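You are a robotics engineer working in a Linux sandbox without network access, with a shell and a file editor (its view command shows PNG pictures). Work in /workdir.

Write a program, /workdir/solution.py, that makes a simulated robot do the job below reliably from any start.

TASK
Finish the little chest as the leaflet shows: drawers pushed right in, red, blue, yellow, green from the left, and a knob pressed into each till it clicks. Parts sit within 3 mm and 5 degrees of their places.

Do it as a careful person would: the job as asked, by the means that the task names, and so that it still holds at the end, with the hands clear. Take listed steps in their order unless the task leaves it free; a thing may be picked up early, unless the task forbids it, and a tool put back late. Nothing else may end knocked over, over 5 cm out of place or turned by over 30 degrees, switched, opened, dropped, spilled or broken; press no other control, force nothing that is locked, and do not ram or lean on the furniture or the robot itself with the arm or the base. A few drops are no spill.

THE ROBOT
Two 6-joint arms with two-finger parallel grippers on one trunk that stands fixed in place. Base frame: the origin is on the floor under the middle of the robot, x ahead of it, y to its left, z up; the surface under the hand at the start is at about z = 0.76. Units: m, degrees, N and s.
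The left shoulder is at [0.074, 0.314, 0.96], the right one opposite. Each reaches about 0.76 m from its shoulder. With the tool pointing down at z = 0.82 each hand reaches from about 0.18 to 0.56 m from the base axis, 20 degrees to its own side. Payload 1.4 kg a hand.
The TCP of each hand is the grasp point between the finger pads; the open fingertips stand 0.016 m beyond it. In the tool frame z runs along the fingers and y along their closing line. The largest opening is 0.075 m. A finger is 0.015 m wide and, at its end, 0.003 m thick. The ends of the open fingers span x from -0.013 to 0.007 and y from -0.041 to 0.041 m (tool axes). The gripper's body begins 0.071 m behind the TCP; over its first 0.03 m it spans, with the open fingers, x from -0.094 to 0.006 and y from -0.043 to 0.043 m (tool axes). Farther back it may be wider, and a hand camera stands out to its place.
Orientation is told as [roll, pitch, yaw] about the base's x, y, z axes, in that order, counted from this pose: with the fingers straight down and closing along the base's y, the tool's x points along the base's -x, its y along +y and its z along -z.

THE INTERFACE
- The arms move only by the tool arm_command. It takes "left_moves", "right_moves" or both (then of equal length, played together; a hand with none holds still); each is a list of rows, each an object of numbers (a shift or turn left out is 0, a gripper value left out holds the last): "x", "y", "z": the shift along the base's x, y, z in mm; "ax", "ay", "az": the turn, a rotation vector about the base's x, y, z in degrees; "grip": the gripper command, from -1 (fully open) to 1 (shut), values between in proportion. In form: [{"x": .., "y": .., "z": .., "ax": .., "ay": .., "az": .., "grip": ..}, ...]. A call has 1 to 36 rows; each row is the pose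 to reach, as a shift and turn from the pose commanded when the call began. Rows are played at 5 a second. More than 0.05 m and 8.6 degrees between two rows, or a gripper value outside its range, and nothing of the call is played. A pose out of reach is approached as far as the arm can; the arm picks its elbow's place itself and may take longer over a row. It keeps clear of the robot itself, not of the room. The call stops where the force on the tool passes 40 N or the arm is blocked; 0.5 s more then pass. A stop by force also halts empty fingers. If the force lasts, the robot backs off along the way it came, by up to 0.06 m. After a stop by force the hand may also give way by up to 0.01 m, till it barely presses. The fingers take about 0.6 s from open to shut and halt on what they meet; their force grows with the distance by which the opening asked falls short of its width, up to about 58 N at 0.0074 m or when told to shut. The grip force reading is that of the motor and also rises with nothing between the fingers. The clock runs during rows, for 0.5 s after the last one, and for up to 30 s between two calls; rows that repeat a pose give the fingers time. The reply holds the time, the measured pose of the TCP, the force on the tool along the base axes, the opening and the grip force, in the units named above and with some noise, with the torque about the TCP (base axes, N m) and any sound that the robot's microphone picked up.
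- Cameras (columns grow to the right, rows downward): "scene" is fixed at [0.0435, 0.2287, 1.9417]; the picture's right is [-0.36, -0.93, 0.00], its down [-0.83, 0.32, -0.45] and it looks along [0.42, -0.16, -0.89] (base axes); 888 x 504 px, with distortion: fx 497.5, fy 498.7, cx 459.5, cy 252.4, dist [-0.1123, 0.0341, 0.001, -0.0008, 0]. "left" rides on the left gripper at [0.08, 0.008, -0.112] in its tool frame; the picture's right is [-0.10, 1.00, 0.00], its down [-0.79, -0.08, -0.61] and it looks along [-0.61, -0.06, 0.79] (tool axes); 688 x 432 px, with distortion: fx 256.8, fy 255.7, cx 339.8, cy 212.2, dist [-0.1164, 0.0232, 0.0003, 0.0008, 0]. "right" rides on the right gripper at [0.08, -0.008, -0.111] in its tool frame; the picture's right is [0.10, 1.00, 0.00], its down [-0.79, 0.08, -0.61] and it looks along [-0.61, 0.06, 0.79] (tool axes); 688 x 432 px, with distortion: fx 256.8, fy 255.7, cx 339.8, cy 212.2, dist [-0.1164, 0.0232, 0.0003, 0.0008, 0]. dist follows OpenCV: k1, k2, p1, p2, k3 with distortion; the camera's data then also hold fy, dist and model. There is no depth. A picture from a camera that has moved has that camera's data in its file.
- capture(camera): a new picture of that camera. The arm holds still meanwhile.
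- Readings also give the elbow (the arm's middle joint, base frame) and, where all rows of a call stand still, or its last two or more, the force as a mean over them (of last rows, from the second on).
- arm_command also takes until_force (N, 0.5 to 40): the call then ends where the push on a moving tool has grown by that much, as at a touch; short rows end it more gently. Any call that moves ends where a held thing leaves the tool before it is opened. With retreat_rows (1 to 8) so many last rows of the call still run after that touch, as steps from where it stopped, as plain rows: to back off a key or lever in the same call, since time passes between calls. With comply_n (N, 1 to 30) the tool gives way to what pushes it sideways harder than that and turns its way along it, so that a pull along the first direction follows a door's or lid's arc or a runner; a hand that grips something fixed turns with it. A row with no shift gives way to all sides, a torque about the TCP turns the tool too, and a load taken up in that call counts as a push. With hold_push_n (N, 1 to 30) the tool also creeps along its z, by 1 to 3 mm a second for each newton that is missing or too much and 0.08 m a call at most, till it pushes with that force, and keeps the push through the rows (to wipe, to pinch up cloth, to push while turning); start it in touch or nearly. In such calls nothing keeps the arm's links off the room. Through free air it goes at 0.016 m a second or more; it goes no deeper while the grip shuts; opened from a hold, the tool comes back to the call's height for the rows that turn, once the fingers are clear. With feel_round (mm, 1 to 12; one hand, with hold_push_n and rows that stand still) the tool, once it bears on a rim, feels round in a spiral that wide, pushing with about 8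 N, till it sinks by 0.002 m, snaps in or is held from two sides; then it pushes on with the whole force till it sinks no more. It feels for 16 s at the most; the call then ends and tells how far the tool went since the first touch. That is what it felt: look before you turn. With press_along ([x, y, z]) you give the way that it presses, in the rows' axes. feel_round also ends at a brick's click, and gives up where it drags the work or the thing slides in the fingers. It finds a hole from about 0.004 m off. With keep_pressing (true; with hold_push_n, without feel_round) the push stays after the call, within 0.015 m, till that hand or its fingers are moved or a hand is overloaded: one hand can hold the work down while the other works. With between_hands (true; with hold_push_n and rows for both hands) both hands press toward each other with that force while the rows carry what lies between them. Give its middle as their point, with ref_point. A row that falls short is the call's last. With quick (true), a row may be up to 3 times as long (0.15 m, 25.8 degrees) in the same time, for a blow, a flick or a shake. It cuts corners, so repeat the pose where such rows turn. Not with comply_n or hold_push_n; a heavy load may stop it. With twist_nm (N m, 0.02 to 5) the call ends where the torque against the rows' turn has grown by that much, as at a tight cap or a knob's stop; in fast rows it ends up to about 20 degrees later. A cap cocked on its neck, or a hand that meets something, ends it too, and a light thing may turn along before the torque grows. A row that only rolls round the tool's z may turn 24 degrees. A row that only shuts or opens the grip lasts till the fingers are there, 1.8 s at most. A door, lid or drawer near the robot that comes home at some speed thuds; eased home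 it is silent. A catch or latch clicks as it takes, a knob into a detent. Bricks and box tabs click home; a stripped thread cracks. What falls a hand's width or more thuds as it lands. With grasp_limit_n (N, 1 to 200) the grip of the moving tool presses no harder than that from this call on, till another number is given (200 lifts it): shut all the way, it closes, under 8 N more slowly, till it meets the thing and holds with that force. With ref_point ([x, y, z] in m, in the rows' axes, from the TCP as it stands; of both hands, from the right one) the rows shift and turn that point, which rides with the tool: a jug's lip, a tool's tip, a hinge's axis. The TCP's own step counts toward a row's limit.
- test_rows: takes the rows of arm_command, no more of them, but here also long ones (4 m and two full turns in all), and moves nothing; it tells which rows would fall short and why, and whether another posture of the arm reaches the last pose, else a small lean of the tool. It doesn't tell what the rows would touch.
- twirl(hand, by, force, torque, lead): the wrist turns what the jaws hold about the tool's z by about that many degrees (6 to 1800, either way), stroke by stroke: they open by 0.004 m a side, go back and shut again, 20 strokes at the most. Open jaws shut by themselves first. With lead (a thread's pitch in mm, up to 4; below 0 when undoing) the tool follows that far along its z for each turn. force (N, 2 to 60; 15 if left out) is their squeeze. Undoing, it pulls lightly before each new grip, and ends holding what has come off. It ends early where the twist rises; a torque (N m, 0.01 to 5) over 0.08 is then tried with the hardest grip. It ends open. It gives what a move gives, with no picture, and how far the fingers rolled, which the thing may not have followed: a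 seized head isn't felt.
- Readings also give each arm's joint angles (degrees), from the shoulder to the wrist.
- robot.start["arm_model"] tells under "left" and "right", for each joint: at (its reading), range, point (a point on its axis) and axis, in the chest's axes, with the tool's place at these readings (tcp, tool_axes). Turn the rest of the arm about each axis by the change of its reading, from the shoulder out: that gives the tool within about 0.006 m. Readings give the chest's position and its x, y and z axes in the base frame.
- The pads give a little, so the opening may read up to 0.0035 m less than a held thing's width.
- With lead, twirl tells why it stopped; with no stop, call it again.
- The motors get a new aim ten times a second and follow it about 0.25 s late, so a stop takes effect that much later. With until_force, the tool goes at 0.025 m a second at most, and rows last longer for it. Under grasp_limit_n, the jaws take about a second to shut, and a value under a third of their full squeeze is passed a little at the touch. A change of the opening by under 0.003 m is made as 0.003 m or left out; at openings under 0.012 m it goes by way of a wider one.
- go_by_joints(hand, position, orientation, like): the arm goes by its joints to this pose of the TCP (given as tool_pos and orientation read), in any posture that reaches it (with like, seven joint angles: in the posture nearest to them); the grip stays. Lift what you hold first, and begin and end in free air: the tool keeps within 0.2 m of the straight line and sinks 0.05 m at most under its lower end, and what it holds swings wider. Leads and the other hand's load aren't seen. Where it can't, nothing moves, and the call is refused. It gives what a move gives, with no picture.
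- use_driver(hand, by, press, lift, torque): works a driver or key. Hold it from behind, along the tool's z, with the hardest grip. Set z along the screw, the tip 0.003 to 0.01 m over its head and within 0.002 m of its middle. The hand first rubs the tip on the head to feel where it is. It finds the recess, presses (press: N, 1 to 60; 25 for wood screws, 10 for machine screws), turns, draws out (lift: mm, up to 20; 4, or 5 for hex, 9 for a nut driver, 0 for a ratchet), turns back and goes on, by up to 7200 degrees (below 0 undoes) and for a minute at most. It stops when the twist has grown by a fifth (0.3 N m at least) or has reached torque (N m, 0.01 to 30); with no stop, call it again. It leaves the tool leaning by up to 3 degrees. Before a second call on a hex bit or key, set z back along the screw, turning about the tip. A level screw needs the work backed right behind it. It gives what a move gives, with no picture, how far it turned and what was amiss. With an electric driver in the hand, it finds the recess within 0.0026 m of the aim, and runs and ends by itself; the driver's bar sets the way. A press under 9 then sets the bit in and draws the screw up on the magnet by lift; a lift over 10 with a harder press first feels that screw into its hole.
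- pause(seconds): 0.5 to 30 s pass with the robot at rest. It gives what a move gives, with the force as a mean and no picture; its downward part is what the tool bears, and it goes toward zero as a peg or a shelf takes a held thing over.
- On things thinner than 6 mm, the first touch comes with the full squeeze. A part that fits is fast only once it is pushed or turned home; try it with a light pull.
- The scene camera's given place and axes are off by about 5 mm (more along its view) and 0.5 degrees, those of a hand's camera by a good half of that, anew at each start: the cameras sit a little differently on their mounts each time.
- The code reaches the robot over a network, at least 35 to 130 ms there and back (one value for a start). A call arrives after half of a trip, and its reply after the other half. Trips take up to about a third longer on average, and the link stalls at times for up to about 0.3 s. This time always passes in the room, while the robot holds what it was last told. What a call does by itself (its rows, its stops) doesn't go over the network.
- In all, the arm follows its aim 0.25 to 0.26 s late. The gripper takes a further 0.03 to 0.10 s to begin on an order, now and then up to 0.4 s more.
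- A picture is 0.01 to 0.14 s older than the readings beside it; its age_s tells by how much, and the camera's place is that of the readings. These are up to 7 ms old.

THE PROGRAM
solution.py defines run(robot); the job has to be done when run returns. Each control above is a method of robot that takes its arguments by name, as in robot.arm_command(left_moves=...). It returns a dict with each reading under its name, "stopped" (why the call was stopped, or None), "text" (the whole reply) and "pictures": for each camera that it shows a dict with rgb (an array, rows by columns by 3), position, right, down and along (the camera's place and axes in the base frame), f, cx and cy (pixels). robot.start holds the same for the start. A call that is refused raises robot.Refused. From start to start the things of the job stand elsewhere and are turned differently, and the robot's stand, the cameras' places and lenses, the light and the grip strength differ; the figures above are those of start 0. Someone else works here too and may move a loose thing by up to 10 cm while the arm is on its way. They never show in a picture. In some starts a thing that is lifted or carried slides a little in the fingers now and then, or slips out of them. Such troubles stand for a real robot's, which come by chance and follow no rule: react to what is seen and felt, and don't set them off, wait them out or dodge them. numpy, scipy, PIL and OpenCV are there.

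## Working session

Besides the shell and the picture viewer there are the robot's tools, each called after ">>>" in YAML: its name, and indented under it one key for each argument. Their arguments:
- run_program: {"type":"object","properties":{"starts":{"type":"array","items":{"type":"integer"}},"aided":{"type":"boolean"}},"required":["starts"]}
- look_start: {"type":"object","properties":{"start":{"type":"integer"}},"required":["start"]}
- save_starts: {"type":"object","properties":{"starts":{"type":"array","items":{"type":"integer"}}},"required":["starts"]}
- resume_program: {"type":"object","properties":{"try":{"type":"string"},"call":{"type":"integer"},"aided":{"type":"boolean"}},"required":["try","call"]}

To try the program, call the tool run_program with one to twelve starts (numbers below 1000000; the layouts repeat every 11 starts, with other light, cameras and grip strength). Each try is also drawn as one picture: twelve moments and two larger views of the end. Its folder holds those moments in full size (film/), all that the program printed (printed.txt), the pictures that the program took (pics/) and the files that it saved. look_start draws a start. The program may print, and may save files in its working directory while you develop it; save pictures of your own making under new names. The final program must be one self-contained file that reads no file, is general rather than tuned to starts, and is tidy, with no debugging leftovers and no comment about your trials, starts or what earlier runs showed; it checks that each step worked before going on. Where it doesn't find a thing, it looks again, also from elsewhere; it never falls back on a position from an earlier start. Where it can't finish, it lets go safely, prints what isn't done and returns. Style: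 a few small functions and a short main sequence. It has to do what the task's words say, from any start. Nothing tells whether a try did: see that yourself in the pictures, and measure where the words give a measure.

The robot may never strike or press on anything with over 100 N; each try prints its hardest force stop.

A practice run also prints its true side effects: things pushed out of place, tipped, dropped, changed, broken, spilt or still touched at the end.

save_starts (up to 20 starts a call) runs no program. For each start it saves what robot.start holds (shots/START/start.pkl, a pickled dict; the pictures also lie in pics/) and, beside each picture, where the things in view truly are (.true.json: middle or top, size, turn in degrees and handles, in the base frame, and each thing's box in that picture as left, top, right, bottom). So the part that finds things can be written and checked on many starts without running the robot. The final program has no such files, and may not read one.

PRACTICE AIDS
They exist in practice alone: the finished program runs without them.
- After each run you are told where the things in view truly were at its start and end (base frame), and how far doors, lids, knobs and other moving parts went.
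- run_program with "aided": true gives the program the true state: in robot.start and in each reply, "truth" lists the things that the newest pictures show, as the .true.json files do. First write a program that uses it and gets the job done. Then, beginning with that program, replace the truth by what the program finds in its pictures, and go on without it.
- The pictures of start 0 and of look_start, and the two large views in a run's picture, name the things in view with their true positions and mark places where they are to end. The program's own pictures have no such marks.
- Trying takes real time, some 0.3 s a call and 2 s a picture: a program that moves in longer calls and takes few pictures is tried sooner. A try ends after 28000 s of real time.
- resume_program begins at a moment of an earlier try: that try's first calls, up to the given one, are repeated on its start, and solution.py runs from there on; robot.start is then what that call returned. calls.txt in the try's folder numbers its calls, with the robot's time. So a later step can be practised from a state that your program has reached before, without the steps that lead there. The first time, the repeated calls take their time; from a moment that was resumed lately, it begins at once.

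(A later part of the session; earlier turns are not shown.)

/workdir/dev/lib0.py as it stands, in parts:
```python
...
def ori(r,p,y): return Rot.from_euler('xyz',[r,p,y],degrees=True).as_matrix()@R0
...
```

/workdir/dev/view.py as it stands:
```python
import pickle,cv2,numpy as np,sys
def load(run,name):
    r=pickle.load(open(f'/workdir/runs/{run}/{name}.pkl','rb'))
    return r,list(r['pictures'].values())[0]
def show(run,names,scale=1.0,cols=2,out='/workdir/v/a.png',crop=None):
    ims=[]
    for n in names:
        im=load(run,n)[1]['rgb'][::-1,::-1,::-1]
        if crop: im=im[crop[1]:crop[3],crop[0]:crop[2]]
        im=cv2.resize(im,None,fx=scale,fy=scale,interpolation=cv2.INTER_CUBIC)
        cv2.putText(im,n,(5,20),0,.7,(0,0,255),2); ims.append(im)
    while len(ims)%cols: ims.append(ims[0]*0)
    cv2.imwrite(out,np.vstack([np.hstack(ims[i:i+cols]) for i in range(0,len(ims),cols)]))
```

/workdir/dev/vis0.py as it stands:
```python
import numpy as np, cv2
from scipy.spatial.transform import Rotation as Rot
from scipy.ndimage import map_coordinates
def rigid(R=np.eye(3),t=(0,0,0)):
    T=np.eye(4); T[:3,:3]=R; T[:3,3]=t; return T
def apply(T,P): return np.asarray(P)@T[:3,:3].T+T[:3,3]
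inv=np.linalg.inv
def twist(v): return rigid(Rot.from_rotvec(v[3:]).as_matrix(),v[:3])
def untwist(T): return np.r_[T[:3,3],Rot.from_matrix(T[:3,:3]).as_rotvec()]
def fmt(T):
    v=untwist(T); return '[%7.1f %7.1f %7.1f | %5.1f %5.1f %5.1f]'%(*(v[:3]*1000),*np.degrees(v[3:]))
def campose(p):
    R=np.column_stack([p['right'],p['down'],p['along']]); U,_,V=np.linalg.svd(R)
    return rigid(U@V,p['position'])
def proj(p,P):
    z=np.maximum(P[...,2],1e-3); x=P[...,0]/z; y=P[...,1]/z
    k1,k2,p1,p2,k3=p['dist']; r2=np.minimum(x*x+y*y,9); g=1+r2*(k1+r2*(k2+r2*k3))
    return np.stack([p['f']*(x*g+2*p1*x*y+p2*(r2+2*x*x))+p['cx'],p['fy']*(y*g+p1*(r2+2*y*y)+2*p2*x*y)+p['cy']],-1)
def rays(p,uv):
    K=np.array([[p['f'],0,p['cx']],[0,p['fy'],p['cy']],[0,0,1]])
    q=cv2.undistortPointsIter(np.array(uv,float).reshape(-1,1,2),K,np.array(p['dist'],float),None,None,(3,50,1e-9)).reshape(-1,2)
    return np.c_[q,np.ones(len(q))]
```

View /workdir/v/a.png

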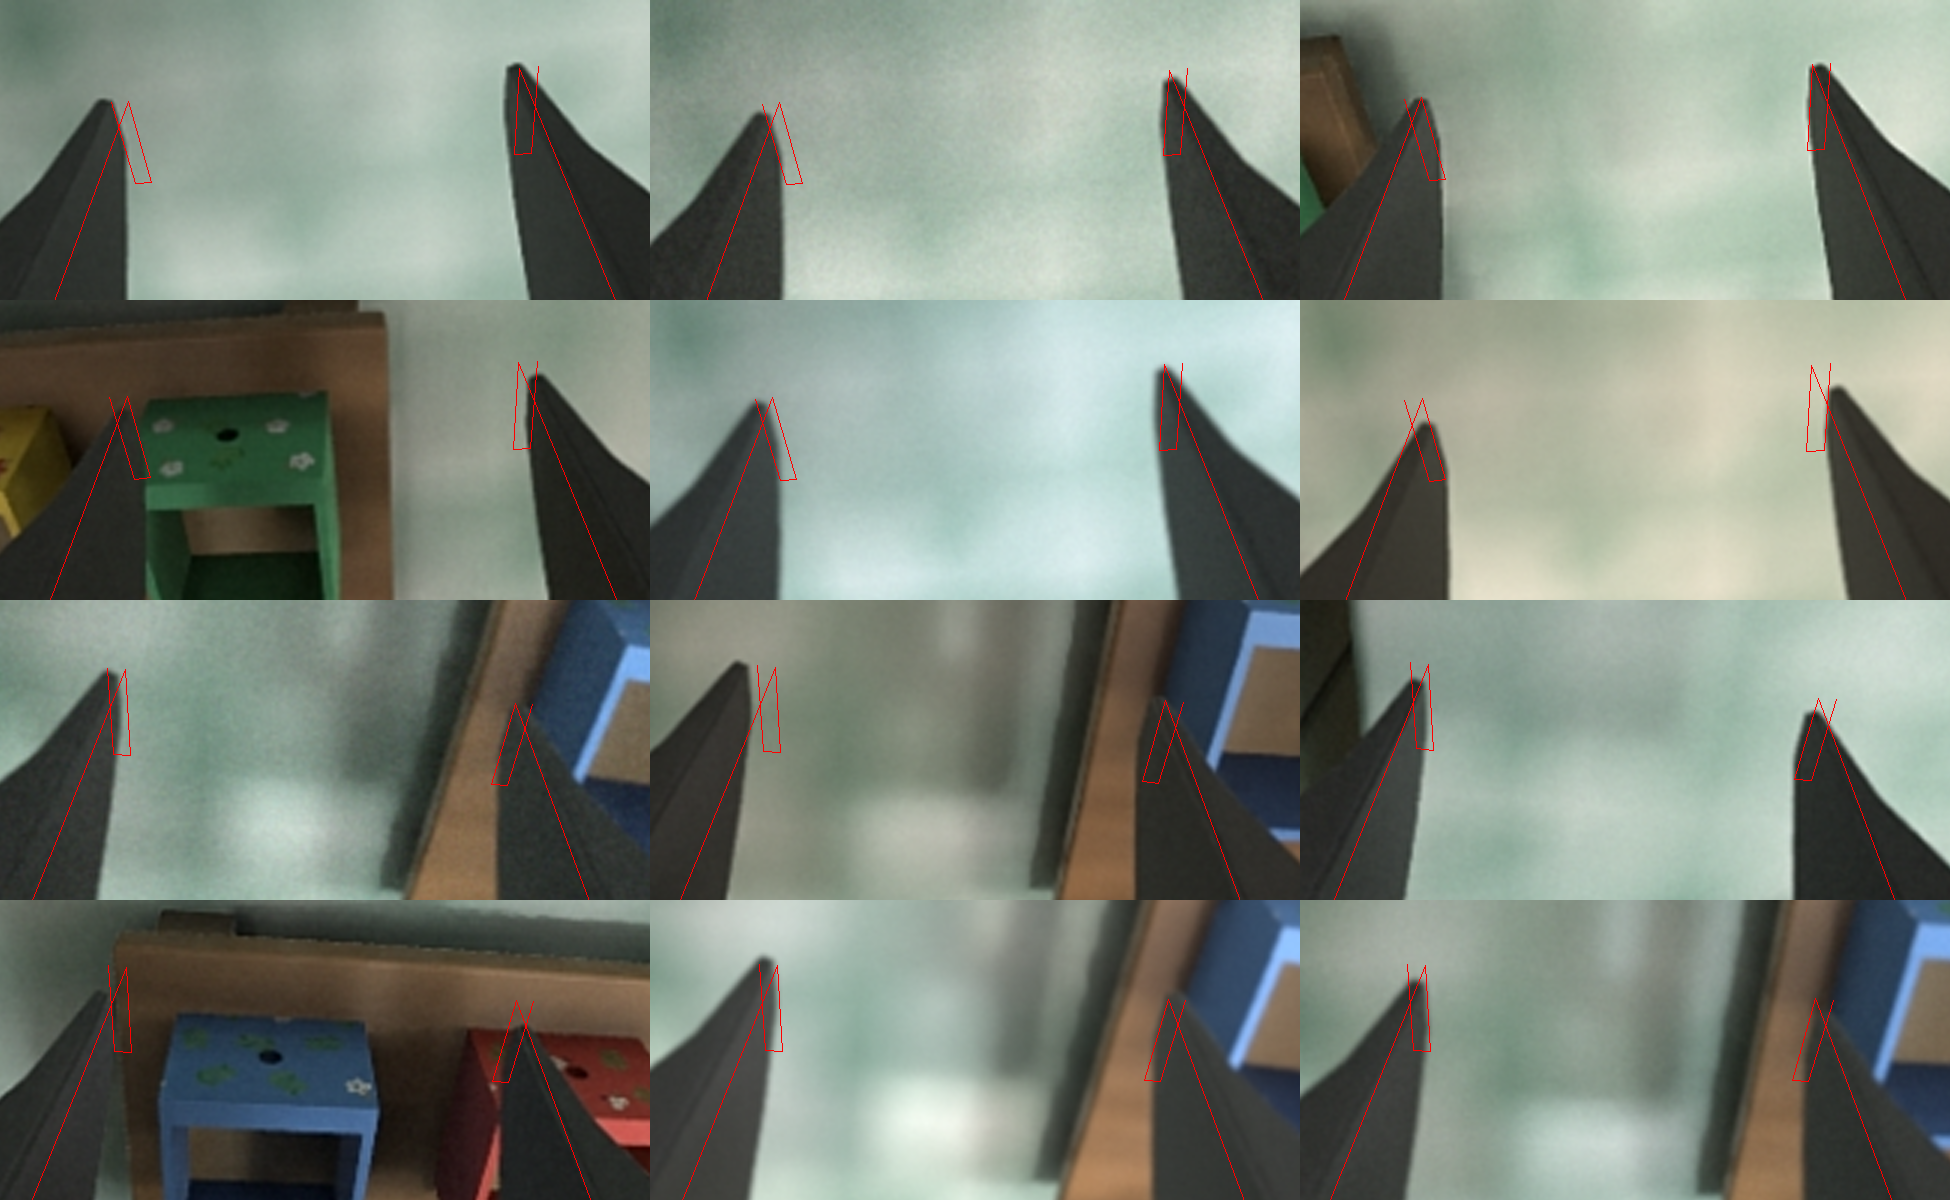

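```bash
cd /workdir/dev; cat > vis1.py <<'EOF'
from vis0 import *
class Model:
    def __init__(s,lines,boxes=(),step=.008):
        P,D,I=[],[],[]
        for k,(a,b) in enumerate(lines):
            a,b=np.array(a)/1000,np.array(b)/1000
            n=max(1,int(round(np.linalg.norm(b-a)/step)))
            for i in range(n):
                P.append(a+(b-a)*(i+.5)/n); D.append((b-a)/n*.4); I.append(k)
        s.P,s.D,s.I=np.array(P),np.array(D),np.array(I)
        s.boxes=np.array(boxes,float).reshape(-1,3,2)/1000
def blocked(eye,P,boxes,shrink=3e-4):
    if not len(boxes): return np.zeros(len(P),bool)
    d=(P-eye)[:,None,:]; d=np.where(np.abs(d)<1e-9,1e-9,d)
    a=(boxes[:,:,0]+shrink-eye)/d; b=(boxes[:,:,1]-shrink-eye)/d
    lo=np.minimum(a,b).max(2); hi=np.maximum(a,b).min(2)
    return ((lo<hi)&(lo<1)&(hi>0)).any(1)
def loop(*pts): return [(pts[i],pts[(i+1)%len(pts)]) for i in range(len(pts))]
def chest_model(t=6.,w=55.2,h=43.2,f=12.,dep=73.,fw=18.,bx=-93.5,board=True,fi=0.,step=.008):
    W=2*w+2.5*t; z0=f+t; z1=z0+h; H=z1+t
    L=loop((0,W,H),(0,-W,H),(dep,-W,H),(dep,W,H))+[((0,W,f),(0,-W,f))]
    B=[((0,dep),(-W,W),(z1,H)),((0,dep),(-W,W),(f,z0)),((dep-t,dep),(-W,W),(f,H))]
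    for s in (1,-1):
        L+=[((0,s*W,f),(0,s*W,H)),((0,s*(W-fi),0),(0,s*(W-fw),0)),((0,s*(W-fw),0),(0,s*(W-fw),f)),((0,s*(W-fi),0),(0,s*(W-fi),f))]
    for i in range(4):
        a=W-t-i*(w+t); b=a-w
        L+=loop((0,a,z0),(0,b,z0),(0,b,z1),(0,a,z1))
    for i in range(5):
        a=W-i*(w+t); B.append(((0,dep),(a-t,a),(f,H)))
    if board:
        L+=[((bx,330,0),(bx,-330,0)),((bx,330,0),(bx+180,330,0)),((bx,-330,0),(bx+180,-330,0))]
    return Model(L,B,step)
def drawer_model(wt=4.,ft=8.,rt=4.,c=3.,hr=3.3,hz=0.,cl=4.):
    a,h,d=27,21,66
    L=loop((0,a,h),(0,-a,h),(0,-a,-h),(0,a,-h))
    for s in (1,-1):
        L+=[((0,s*a,h),(d-cl,s*a,h)),((0,s*a,-h),(d-cl,s*a,-h))]
    L+=loop((ft,a-wt,h),(ft,wt-a,h),(d-rt,wt-a,h),(d-rt,a-wt,h))
    k=np.radians(np.arange(0,360,45))
    L+=loop(*[(0,hr/np.cos(np.pi/8)*np.cos(x),hz+hr/np.cos(np.pi/8)*np.sin(x)) for x in k])
    B=[((0,ft),(-a,a),(-h,h)),((0,d-cl),(a-wt,a),(-h,h)),((0,d-cl),(-a,wt-a),(-h,h)),((0,d-cl),(-a,a),(-h,3-h))]
    return Model(L,B,.006)
def finger_hulls(width):
    H=[]
    for s in (1,-1):
        y=width/2
        H.append([(x,s*(y+d),z) for x,d,z in [(.007,0,.016),(-.013,0,.016),(.007,.004,.016),(-.013,.004,.016),(.007,0,-.056),(.007,.028,-.056),(-.07,0,-.04),(-.07,.028,-.056)]])
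    H.append([(x,y,z) for x in (.007,-.09) for y in (-.06,.06) for z in (-.056,-.075)])
    H.append([(x,y,z) for x in (.007,-.09) for y in (-.045,.045) for z in (-.07,-.13)])
    return [np.array(h) for h in H]
def hull_mask(p,Pc_list,grow):
    m=np.zeros(p['rgb'].shape[:2],np.uint8)
    for P in Pc_list:
        i,j=np.triu_indices(len(P),1)
        Q=np.concatenate([P[i]+(P[j]-P[i])*a for a in (0,.25,.5,.75,1)]); Q=Q[Q[:,2]>.01]
        cv2.fillConvexPoly(m,cv2.convexHull(proj(p,Q).astype(np.int32)),1)
    return cv2.dilate(m,np.ones((2*grow+1,)*2,np.uint8))>0
def prep(p):
    if 'lg' not in p:
        p['lg']=cv2.GaussianBlur(np.log(p['rgb'].astype(np.float32)+30),(0,0),.7)
    return p['lg']
def visible(p,T,m,mask):
    Pc=apply(T,m.P); uv=proj(p,Pc); H,W=p['rgb'].shape[:2]
    ok=(Pc[:,2]>.02)&(uv[:,0]>6)&(uv[:,0]<W-7)&(uv[:,1]>6)&(uv[:,1]<H-7)
    ok&=~blocked(inv(T)[:3,3],m.P,m.boxes)
    if mask is not None:
        k=np.nonzero(ok)[0]; ok[k]=~mask[uv[k,1].astype(int),uv[k,0].astype(int)]
    return ok
def measure(p,T,P,D,r):
    uv=proj(p,apply(T,P)); t=(proj(p,apply(T,P+D))-proj(p,apply(T,P-D)))/2
    n=np.c_[-t[:,1],t[:,0]]/np.maximum(np.linalg.norm(t,axis=1),1e-6)[:,None]
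    d=np.arange(-r-1,r+1.01,.5)
    g=(uv[:,None,None]+t[:,None,None]*np.linspace(-1,1,5)[None,:,None,None]+n[:,None,None]*d[None,None,:,None]).astype(np.float32)
    v=cv2.remap(prep(p),g[...,0].reshape(len(P),-1),g[...,1].reshape(len(P),-1),cv2.INTER_CUBIC,borderMode=cv2.BORDER_REPLICATE).reshape(len(P),5,len(d),3).mean(1)
    e=np.linalg.norm(v[:,2:]-v[:,:-2],axis=2); d=d[1:-1]
    peak=(e[:,1:-1]>=e[:,:-2])&(e[:,1:-1]>e[:,2:])
    sc=np.where(peak,np.sqrt(e[:,1:-1])*np.exp(-.5*(d[1:-1]/(.6*r))**2),0)
    k=sc.argmax(1)+1; i=np.arange(len(P))
    a,b,c=e[i,k-1],e[i,k],e[i,k+1]
    off=d[k]+.25*(a-c)/np.minimum(a-2*b+c,-1e-9)
    w=np.where(sc.max(1)>0,np.clip((b-.025)/.08,0,1),0)
    return uv+n*np.where(w>0,off,0)[:,None],n,w
def fit(p,T0,m,mask=None,sig=(.02,.02,.02,.2,.2,.2),radii=(8,6,4,3,2,2),Tp=None):
    T=T0; Tp=T0 if Tp is None else Tp
    for r in radii:
        ok=visible(p,T,m,mask); P,D=m.P[ok],m.D[ok]
        q,n,w=measure(p,T,P,D,r)
        for it in range(4):
            res=((proj(p,apply(T,P))-q)*n).sum(1)
            J=np.stack([(((proj(p,apply(T@twist(e*1e-5),P))-q)*n).sum(1)-res)/1e-5 for e in np.eye(6)],1)
            ww=w/(1+(res/(.3*r))**2)**2
            S=1/np.array(sig)**2
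            A=J.T@(J*ww[:,None])+np.diag(S)
            T=T@twist(-np.linalg.solve(A,J.T@(ww*res)+S*untwist(inv(Tp)@T)))
    good=(w>0)*np.exp(-.5*(res/.8)**2)
    return T,dict(score=(good*w).mean(),n=len(P),cov=inv(A),q=q,nrm=n,w=ww,ok=ok,res=res)
def draw(p,items,S=2,mask=None):
    im=cv2.resize(p['rgb'][...,::-1],None,fx=S,fy=S,interpolation=cv2.INTER_CUBIC)
    if mask is not None:
        c,_=cv2.findContours(cv2.resize(mask.astype(np.uint8),None,fx=S,fy=S),cv2.RETR_LIST,cv2.CHAIN_APPROX_SIMPLE); cv2.drawContours(im,c,-1,(255,0,255))
    for T,m in items:
        ok=visible(p,T,m,mask)
        a=(proj(p,apply(T,(m.P-m.D)[ok]))+.5)*S-.5; b=(proj(p,apply(T,(m.P+m.D)[ok]))+.5)*S-.5
        for x,y in zip(a,b): cv2.line(im,tuple(np.round(x*16).astype(int)),tuple(np.round(y*16).astype(int)),(0,255,255),1,cv2.LINE_AA,4)
    return im[::-1,::-1].copy()
def edge_maps(p,blur):
    key=('em',blur)
    if key not in p:
        g=cv2.GaussianBlur(prep(p),(0,0),.8); gx=cv2.Sobel(g,cv2.CV_32F,1,0)/8; gy=cv2.Sobel(g,cv2.CV_32F,0,1)/8
        E=np.stack([np.linalg.norm(gx*np.cos(a)+gy*np.sin(a),axis=2) for a in np.arange(8)*np.pi/8])
        E=np.clip(E-np.roll(E,4,0),0,None); E=E/(E+.05)
        p[key]=np.stack([cv2.GaussianBlur(e,(0,0),blur)-.7*cv2.GaussianBlur(e,(0,0),3*blur+4) for e in E])
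    return p[key]
def search(p,T0,m,mask,sig,n=3000,keep=6,seed=0):
    rng=np.random.default_rng(seed); sig=np.array(sig)
    ok=np.nonzero(visible(p,T0,m,None))[0]; ok=rng.permutation(ok)[:160]
    P,D=m.P[ok],m.D[ok]
    t=proj(p,apply(T0,P+D))-proj(p,apply(T0,P-D)); b=np.round(np.arctan2(t[:,0],-t[:,1])/np.pi*8).astype(int)%8
    V=rng.normal(size=(n,6))*sig; H,W=p['rgb'].shape[:2]
    for blur,spread in ((5,.3),(3,.15),(2,.08),(1.2,0)):
        E=edge_maps(p,blur)
        if mask is not None: E=E*~mask
        Q=np.einsum('kij,nj->kni',Rot.from_rotvec(V[:,3:]).as_matrix(),P)+V[:,None,:3]
        uv=np.round(proj(p,apply(T0,Q))).astype(int)
        sc=E[b,np.clip(uv[...,1],0,H-1),np.clip(uv[...,0],0,W-1)].mean(1)
        order=np.argsort(-sc)
        if spread:
            V=V[order[:n//30]].repeat(30,0); V=V+rng.normal(size=V.shape)*sig*spread
    out=[]
    for v in V[order[:200]]:
        if all(np.linalg.norm((v-u)/sig)>.6 for u in out): out.append(v)
        if len(out)==keep: break
    return [T0@twist(v) for v in out]
def locate(p,T0,m,mask,sig):
    fits=[fit(p,T,m,mask,sig=np.array(sig)*1.0,Tp=T0,radii=(6,4,3,2,2)) for T in search(p,T0,m,mask,sig)]
    return max(fits,key=lambda f:f[1]['score'])
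EOF
cat > m3.py <<'EOF'
from vis1 import *
from view import load
from lib0 import ori
import time
m=chest_model(); ims=[]
TW=rigid(t=(.4585,-.02,.8))
for n in ['c0','c1','c2','c3','c4','d0','d1','k0']:
    r,p=load('003_start7',n)
    C=campose(p); tool=rigid(ori(*r['right_orientation']),r['right_tool_pos'])
    M=inv(tool)@C
    mask=hull_mask(p,[apply(inv(M),h) for h in finger_hulls(r['right_grip_width'])],5)
    t=time.time()
    T,i=locate(p,inv(C)@TW,m,mask,(.008,.012,.012,.05,.05,.05))
    true=TW@inv(T)@inv(M)
    print(n,'%.2f'%i['score'],i['n'],fmt(rigid(true[:3,:3]@tool[:3,:3].T,true[:3,3]-tool[:3,3])),np.round(np.sqrt(np.diag(i['cov']))*([1000]*3+[57.3]*3),2),'%.1f'%(time.time()-t))
    ims.append(draw(p,[(T,m)],1.3,mask))
cv2.imwrite('/workdir/v/a.png',np.vstack([np.hstack(ims[i:i+2]) for i in (0,2,6)]))
EOF
python3 m3.py
```

```text
Traceback (most recent call last):
  File "/workdir/dev/m3.py", line 9, in <module>
    C=campose(p); tool=rigid(ori(*r['right_orientation']),r['right_tool_pos'])
                                  ~^^^^^^^^^^^^^^^^^^^^^
KeyError: 'right_orientation'
```

View /workdir/v/a.png

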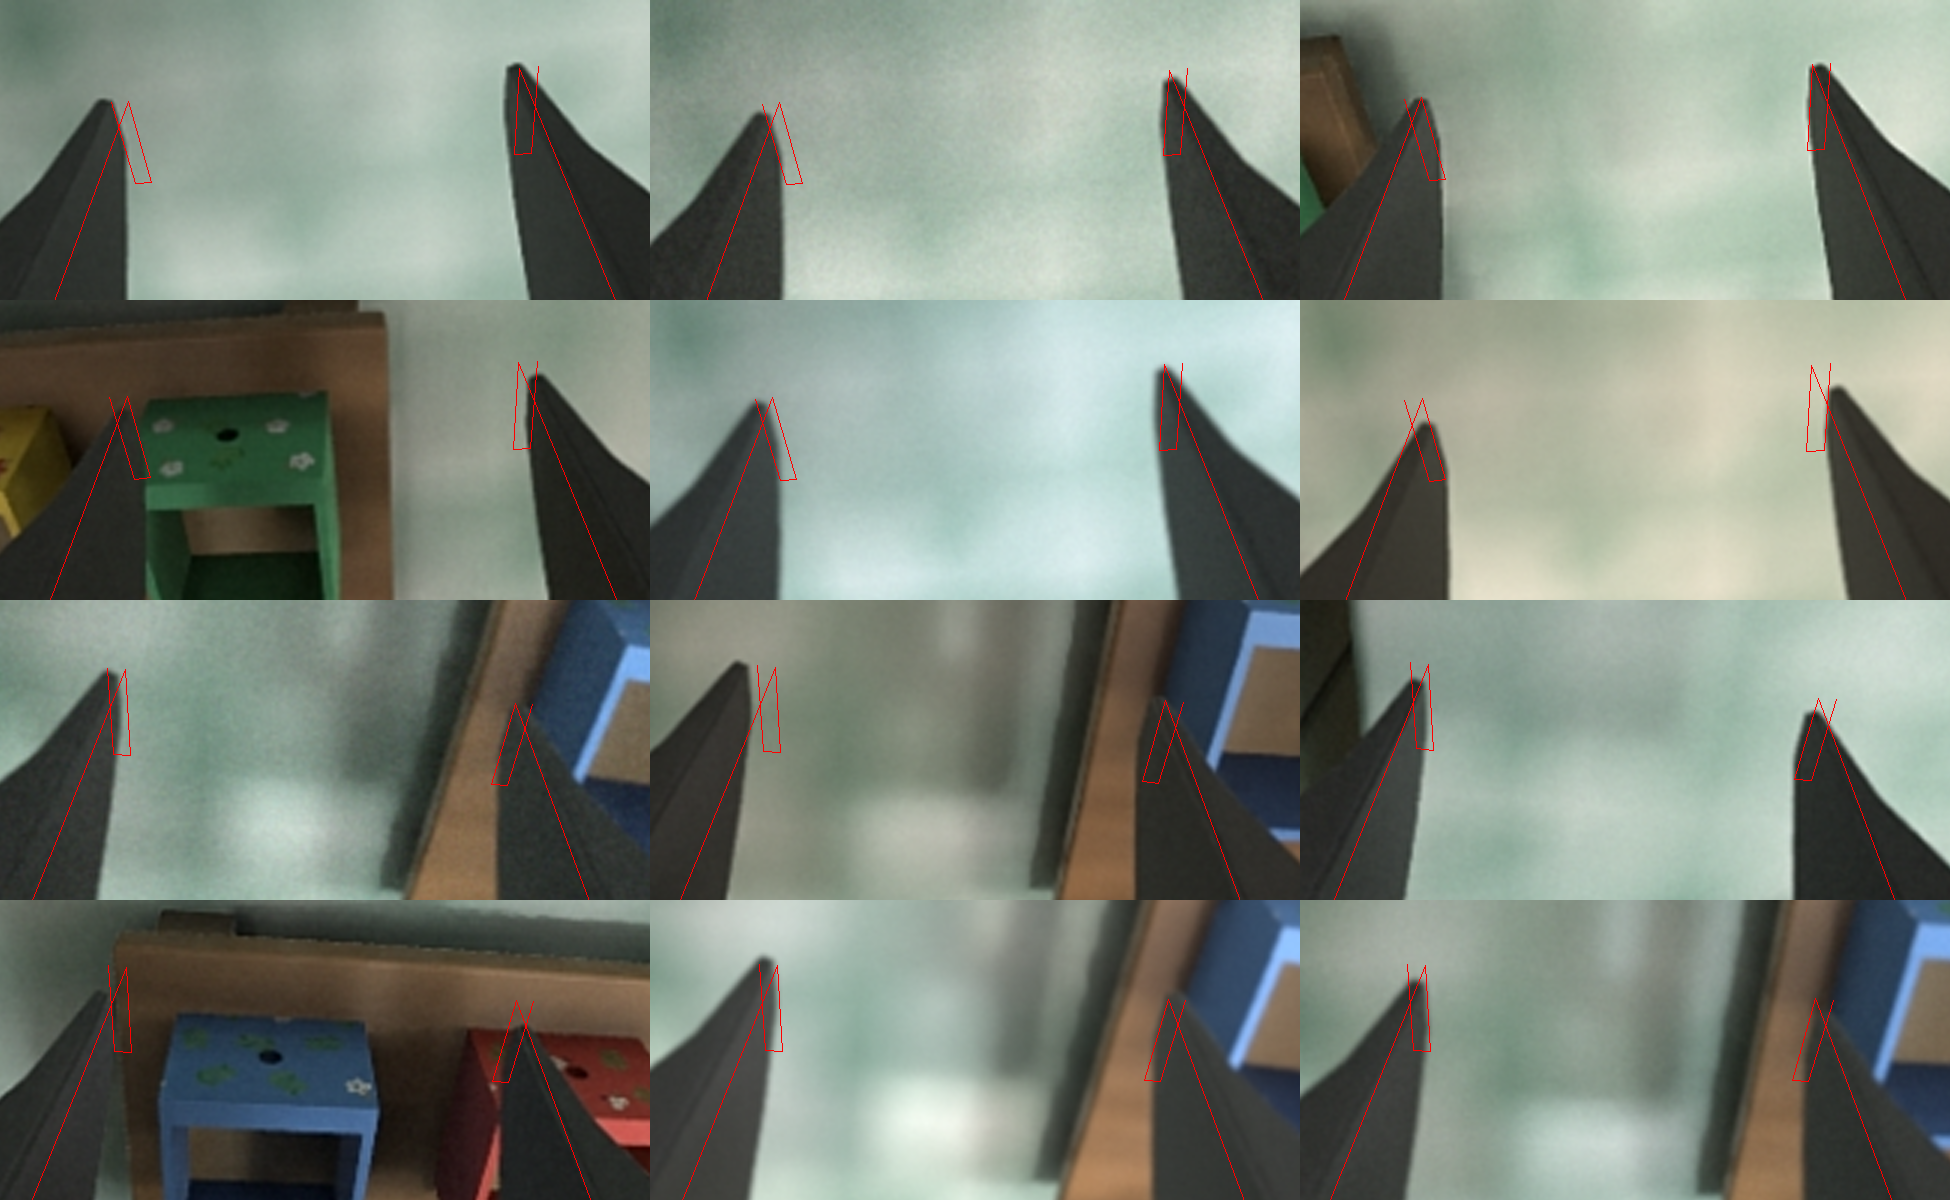

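```bash
cd /workdir/dev; python3 - <<'EOF'
from view import load
from vis0 import *
from lib0 import ori
import pickle
r,p=load('003_start7','c0'); print(r.keys())
for h in ('left','right'):
    V=[]
    for s in range(20):
        st=pickle.load(open(f'/workdir/shots/{s}/start.pkl','rb')); p=st['pictures'][h]
        V.append(untwist(inv(rigid(ori(*st[h+'_orientation']),st[h+'_tool_pos']))@campose(p)))
    V=np.array(V); print(h,V.mean(0).round(5).tolist(),V.std(0).round(5))
EOF
```

```text
dict_keys(['stopped', 'text', 'taken', 'truth', 'pictures'])
left [0.07993, 0.00766, -0.11165, -0.49668, -0.5475, 1.60148] [0.00047 0.00047 0.00019 0.00126 0.00149 0.00105]
right [0.08018, -0.00785, -0.11167, -0.5338, -0.4841, 1.41518] [0.00019 0.00021 0.00017 0.00092 0.00144 0.00114]
```

```bash
cd /workdir/dev; cat >> vis1.py <<'EOF'
MOUNT={'left':twist(np.array([0.0802, 0.0078, -0.11165, -0.49668, -0.5475, 1.60148])),'right':twist(np.array([0.08018, -0.00785, -0.11167, -0.5338, -0.4841, 1.41518]))}
EOF
sed -i "s/C=campose(p); tool=.*/C=campose(p); tool=C@inv(MOUNT['right'])/; s/r\['right_grip_width'\]/0 if n=='c4' else .075/" m3.py; python3 m3.py
```

```text
c0 0.79 278 [    1.3    -1.1    -1.9 |  -4.1   1.0   1.7] [0.43 0.16 0.2  0.1  0.19 0.11] 2.3
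c1 0.78 217 [   -0.6    -0.3    -2.7 |  -4.1   1.2   1.9] [0.38 0.14 0.16 0.07 0.18 0.09] 1.5
c2 0.82 198 [   -0.9     0.1    -4.4 |  -3.9   1.0   1.9] [0.26 0.14 0.1  0.07 0.14 0.11] 1.4
c3 0.78 185 [   -0.6     0.8    -5.5 |  -4.0   1.5   1.6] [0.35 0.17 0.09 0.05 0.15 0.13] 1.7
c4 0.78 190 [   -0.2     0.9    -5.6 |  -4.0   1.5   1.6] [0.36 0.16 0.09 0.06 0.15 0.15] 2.3
d0 0.79 266 [   -1.2     2.1    -2.5 |  -3.0   1.8   2.0] [0.34 0.26 0.16 0.08 0.2  0.1 ] 2.3
d1 0.79 218 [   -0.6     1.0    -2.1 |  -3.0   1.8   1.8] [0.4  0.42 0.14 0.08 0.18 0.15] 2.3
k0 0.82 164 [   -3.0     3.6    -1.3 |  -2.5   1.5   2.1] [0.27 0.22 0.24 0.07 0.18 0.11] 2.3
```

View /workdir/v/a.png

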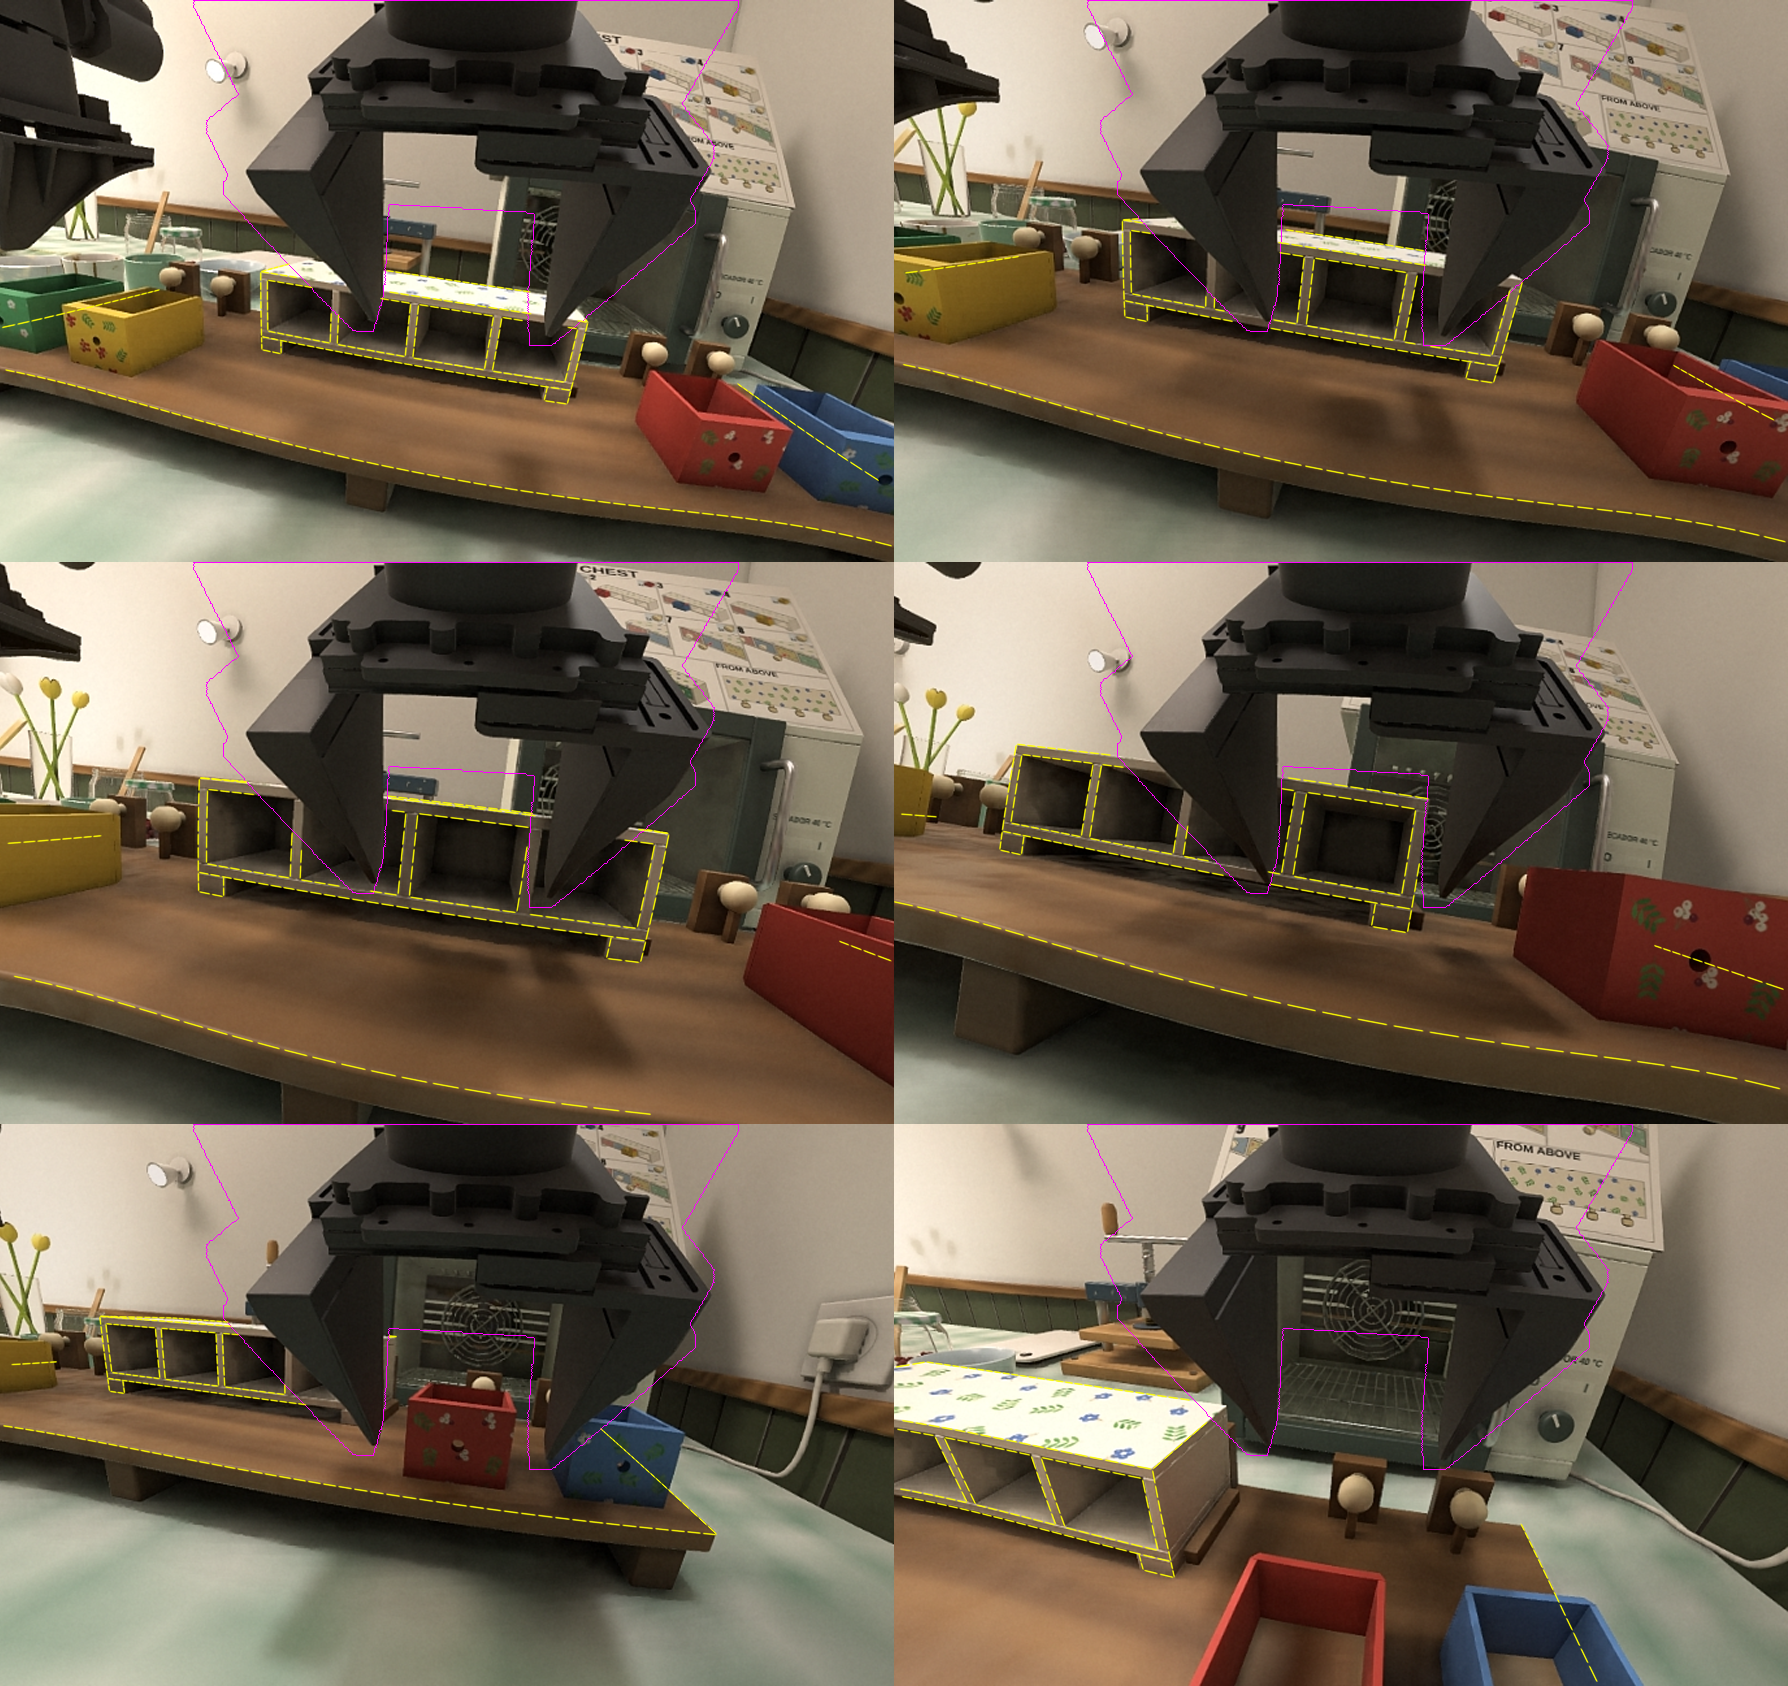

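```bash
cd /workdir/dev; cat > m4.py <<'EOF'
from vis1 import *
from view import load
from scipy.optimize import least_squares
import pickle
TW=rigid(t=(.4585,-.02,.8))
def bundle(maker,par,items,free):
    x0=np.array([par[k] for k in free])
    for rnd in range(2):
        m=maker(**par); obs=[]
        for p,T,mask in items:
            T,i=fit(p,T,m,mask,radii=(3,2,2)); obs.append((p,T,i))
        def f(x):
            mm=maker(**{**par,**dict(zip(free,x[:len(free)]))}); out=[]
            for k,(p,T,i) in enumerate(obs):
                v=x[len(free)+6*k:][:6]*1e-3
                out.append(((proj(p,apply(T@twist(v),mm.P[i['ok']]))-i['q'])*i['nrm']).sum(1)*np.sqrt(i['w']))
            return np.concatenate(out)
        x=np.r_[[par[k] for k in free],np.zeros(6*len(obs))]
        r=least_squares(f,x,diff_step=None,loss='soft_l1',f_scale=.4,max_nfev=15)
        par={**par,**dict(zip(free,r.x))}
        print({k:round(float(v),2) for k,v in par.items()},'rms',np.sqrt((r.fun**2).mean()))
    return par
if __name__=='__main__':
    m=chest_model(); items=[]; poses={}
    for n in ['c0','c1','c2','c3','c4','d0','d1','k0','k1','k2','k3']:
        r,p=load('003_start7',n); C=campose(p); M=MOUNT['right']
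        mask=hull_mask(p,[apply(inv(M),h) for h in finger_hulls(0 if n=='c4' else .075)],3)
        T,i=locate(p,inv(C)@TW,m,mask,(.008,.012,.012,.05,.05,.05)); poses[n]=T
        print(n,i['score'],fmt(C@T))
        if n not in('k1','k2','k3'): items.append((p,T,mask))
    pickle.dump(poses,open('poses3.pkl','wb'))
    bundle(chest_model,dict(t=6.,w=55.2,h=43.2,f=12.,dep=73.,fw=18.,bx=-93.5,fi=0.5),items,['t','h','f','dep','fw','bx','fi'])
    d=drawer_model(); items=[]
    for n,y in [('c0',-.2),('c1',-.2),('d0',-.2),('d0',-.285),('d1',-.2),('k2',-.2),('k3',-.2),('c0',.2)]:
        r,p=load('003_start7',n)
        mask=hull_mask(p,[apply(inv(M),h) for h in finger_hulls(.075)],3)
        T,i=locate(p,poses[n]@rigid(t=(-.0735,y,.021)),d,mask,(.003,.003,.003,.02,.02,.02))
        print(n,'%.2f'%i['score'],fmt(inv(poses[n])@T)); items.append((p,T,mask))
    bundle(drawer_model,dict(wt=4.,ft=8.,rt=4.,hr=3.3,hz=0.),items,['wt','ft','rt','hr','hz'])
EOF
python3 m4.py
```

```text
c0 0.7888237711549403 [  460.0   -15.1   806.3 |   4.1  -1.0  -1.7]
c1 0.7793183189695367 [  461.3   -17.7   806.2 |   4.0  -1.3  -1.9]
c2 0.8217232251647529 [  461.0   -18.0   806.6 |   3.9  -1.0  -1.9]
c3 0.7869640693107586 [  462.5   -19.7   812.7 |   4.0  -1.5  -1.6]
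c4 0.7842301546273465 [  462.1   -19.7   812.8 |   4.0  -1.5  -1.6]
d0 0.7857924936938158 [  469.0   -21.6   816.0 |   3.0  -1.7  -2.0]
d1 0.7880954972017761 [  466.3   -22.3   815.7 |   3.0  -1.9  -1.8]
k0 0.8250132988567357 [  471.4   -19.2   809.9 |   2.5  -1.5  -2.1]
k1 0.7899921208108444 [  472.6   -21.0   801.5 |   1.1  -1.4  -3.0]
k2 0.7260554859850618 [  469.8   -20.6   802.3 |   1.1  -0.8  -3.0]
k3 0.6817269305742661 [  463.7   -21.9   785.6 |  -1.4   0.2  -2.9]
{'t': 5.97, 'w': 55.2, 'h': 43.12, 'f': 12.26, 'dep': 72.51, 'fw': 18.12, 'bx': -93.59, 'fi': 0.26} rms 0.17484080626862386
{'t': 5.97, 'w': 55.2, 'h': 43.08, 'f': 12.35, 'dep': 72.31, 'fw': 18.58, 'bx': -93.66, 'fi': 0.16} rms 0.17610316572115645
c0 0.89 [  -74.5  -200.3    22.8 |  -0.6   0.8  -0.3]
c1 0.89 [  -74.3  -200.6    22.9 |  -0.6   0.9  -0.2]
d0 0.88 [  -73.7  -200.2    22.1 |   0.0   0.6   0.2]
d0 0.86 [  -73.5  -285.2    22.0 |  -0.2   0.7  -0.1]
d1 0.88 [  -73.8  -200.1    22.0 |   0.1   0.6   0.3]
k2 0.75 [  -74.1  -200.2    21.9 |  -0.1  -0.0  -0.1]
k3 0.73 [  -73.6  -199.7    22.8 |   1.7   0.5   0.3]
c0 0.89 [  -74.0   200.2    21.7 |   0.2   1.0   0.2]
{'wt': 3.6, 'ft': 8.18, 'rt': 3.82, 'hr': 3.18, 'hz': -0.06} rms 0.15437527231782047
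{'wt': 3.27, 'ft': 8.22, 'rt': 3.72, 'hr': 3.15, 'hz': -0.08} rms 0.1496463593494334
```

```bash
cd /workdir/dev; cat > m5.py <<'EOF'
from m4 import *
def join(*ms):
    m=Model([((0,0,0),(1,0,0))]); 
    m.P=np.concatenate([x.P+t for x,t in ms]); m.D=np.concatenate([x.D for x,t in ms]); m.boxes=np.concatenate([x.boxes+np.array(t)[None,:,None] for x,t in ms]); return m
def holder_model(px=66.,pt=8.,pw=15.,ph=46.,sx=50.,sw=2.5):
    L=loop((px,pw,ph),(px,-pw,ph),(px+pt,-pw,ph),(px+pt,pw,ph))+[((px,pw,0),(px,pw,ph)),((px,-pw,0),(px,-pw,ph)),((px,pw,0),(px,-pw,0))]
    for s in (1,-1): L+=[((px+pt,s*pw,0),(px+pt,s*pw,ph))]
    return Model(L,[((px,px+pt),(-pw,pw),(0,ph)),((44,60),(-11,11),(20,43)),((47,54),(-4,4),(0,22))])
def full(bx=-93.5,bz=0.,bx2=-93.5,bz2=-14.,by=330.,bb=86.5,dx=-73.7,px=66.,pt=8.,pw=15.,ph=46.,f=12.,dep=72.6,fw=18.5,h=43.2):
    b=Model([((bx,330,bz),(bx,-330,bz)),((bx2,330,bz2),(bx2,-330,bz2)),((-93,by,0),(86,by,0)),((-93,-by,0),(86,-by,0)),((bb,330,0),(bb,-330,0))])
    d=drawer_model(wt=3.,ft=8.,rt=4.,hr=3.15); hm=holder_model(px,pt,pw,ph)
    return join((chest_model(board=False,f=f,dep=dep,fw=fw,h=h),(0,0,0)),(b,(0,0,0)),*[(d,(dx/1000,y,.021)) for y in (.2,.285,-.2,-.285)],*[(hm,(0,y,0)) for y in (.21,.275,-.21,-.275)])
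if __name__=='__main__':
    poses=pickle.load(open('poses3.pkl','rb')); items=[]; M=MOUNT['right']
    for n in poses:
        r,p=load('003_start7',n)
        mask=hull_mask(p,[apply(inv(M),h) for h in finger_hulls(0 if n=='c4' else .075)],3)
        T,i=fit(p,poses[n],full(),mask); items.append((p,T,mask)); poses[n]=T
    pickle.dump(poses,open('poses3b.pkl','wb'))
    # knob silhouettes on the plane through its axis
    out=[]
    for n,plane in (('k3','z'),('k2','z'),('k0','x'),('c2','x')):
        r,p=load('003_start7',n); s=10
        if plane=='z':
            Y,X=np.meshgrid(-210+25-np.arange(500)/s,85-np.arange(500)/s); P=np.stack([X,Y,0*X+31.5],-1)
        else:
            Y,Z=np.meshgrid(-210+25-np.arange(500)/s,50-np.arange(500)/s); P=np.stack([0*Z+66,Y,Z],-1)
        mm=proj(p,apply(poses[n],P/1000)).astype(np.float32)
        im=cv2.convertScaleAbs(cv2.remap(p['rgb'][...,::-1],mm[...,0],mm[...,1],cv2.INTER_CUBIC),alpha=1.2)
        for k in range(0,500,50):
            cv2.line(im,(0,k),(500,k),(255,255,0)) if plane=='z' else cv2.line(im,(0,k),(120,k),(255,255,0))
            cv2.putText(im,str((85 if plane=='z' else 50)-k//10),(2,k-2),0,.5,(255,255,255)); cv2.line(im,(k,0),(k,60),(255,255,0))
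        out.append(im[:, 50:450])
    cv2.imwrite('/workdir/v/a.png',np.hstack(out))
    par=bundle(full,dict(bx=-93.5,bz=0.,bx2=-93.5,bz2=-14.,by=330.,bb=86.5,dx=-73.7,px=66.,pt=8.,pw=15.,ph=46.,f=12.,dep=72.6,fw=18.5,h=43.2),items,'bx bz bx2 bz2 by bb dx px pt pw ph f dep fw h'.split())
    cv2.imwrite('/workdir/v/b.png',np.hstack([draw(items[k][0],[(items[k][1],full(**par))],2.5,items[k][2])[350:1000,500:1500] for k in (7,5)]))
EOF
python3 m5.py
```

```text
{'bx': -93.74, 'bz': -0.31, 'bx2': -93.84, 'bz2': -13.77, 'by': 329.34, 'bb': 85.88, 'dx': -73.98, 'px': 65.85, 'pt': 7.86, 'pw': 15.4, 'ph': 45.93, 'f': 12.1, 'dep': 72.62, 'fw': 18.76, 'h': 43.14} rms 0.17942819361034407
{'bx': -93.85, 'bz': -0.49, 'bx2': -94.07, 'bz2': -13.53, 'by': 328.98, 'bb': 85.42, 'dx': -74.13, 'px': 65.76, 'pt': 7.92, 'pw': 15.67, 'ph': 45.89, 'f': 12.19, 'dep': 72.5, 'fw': 18.96, 'h': 43.1} rms 0.18184812322696903
```

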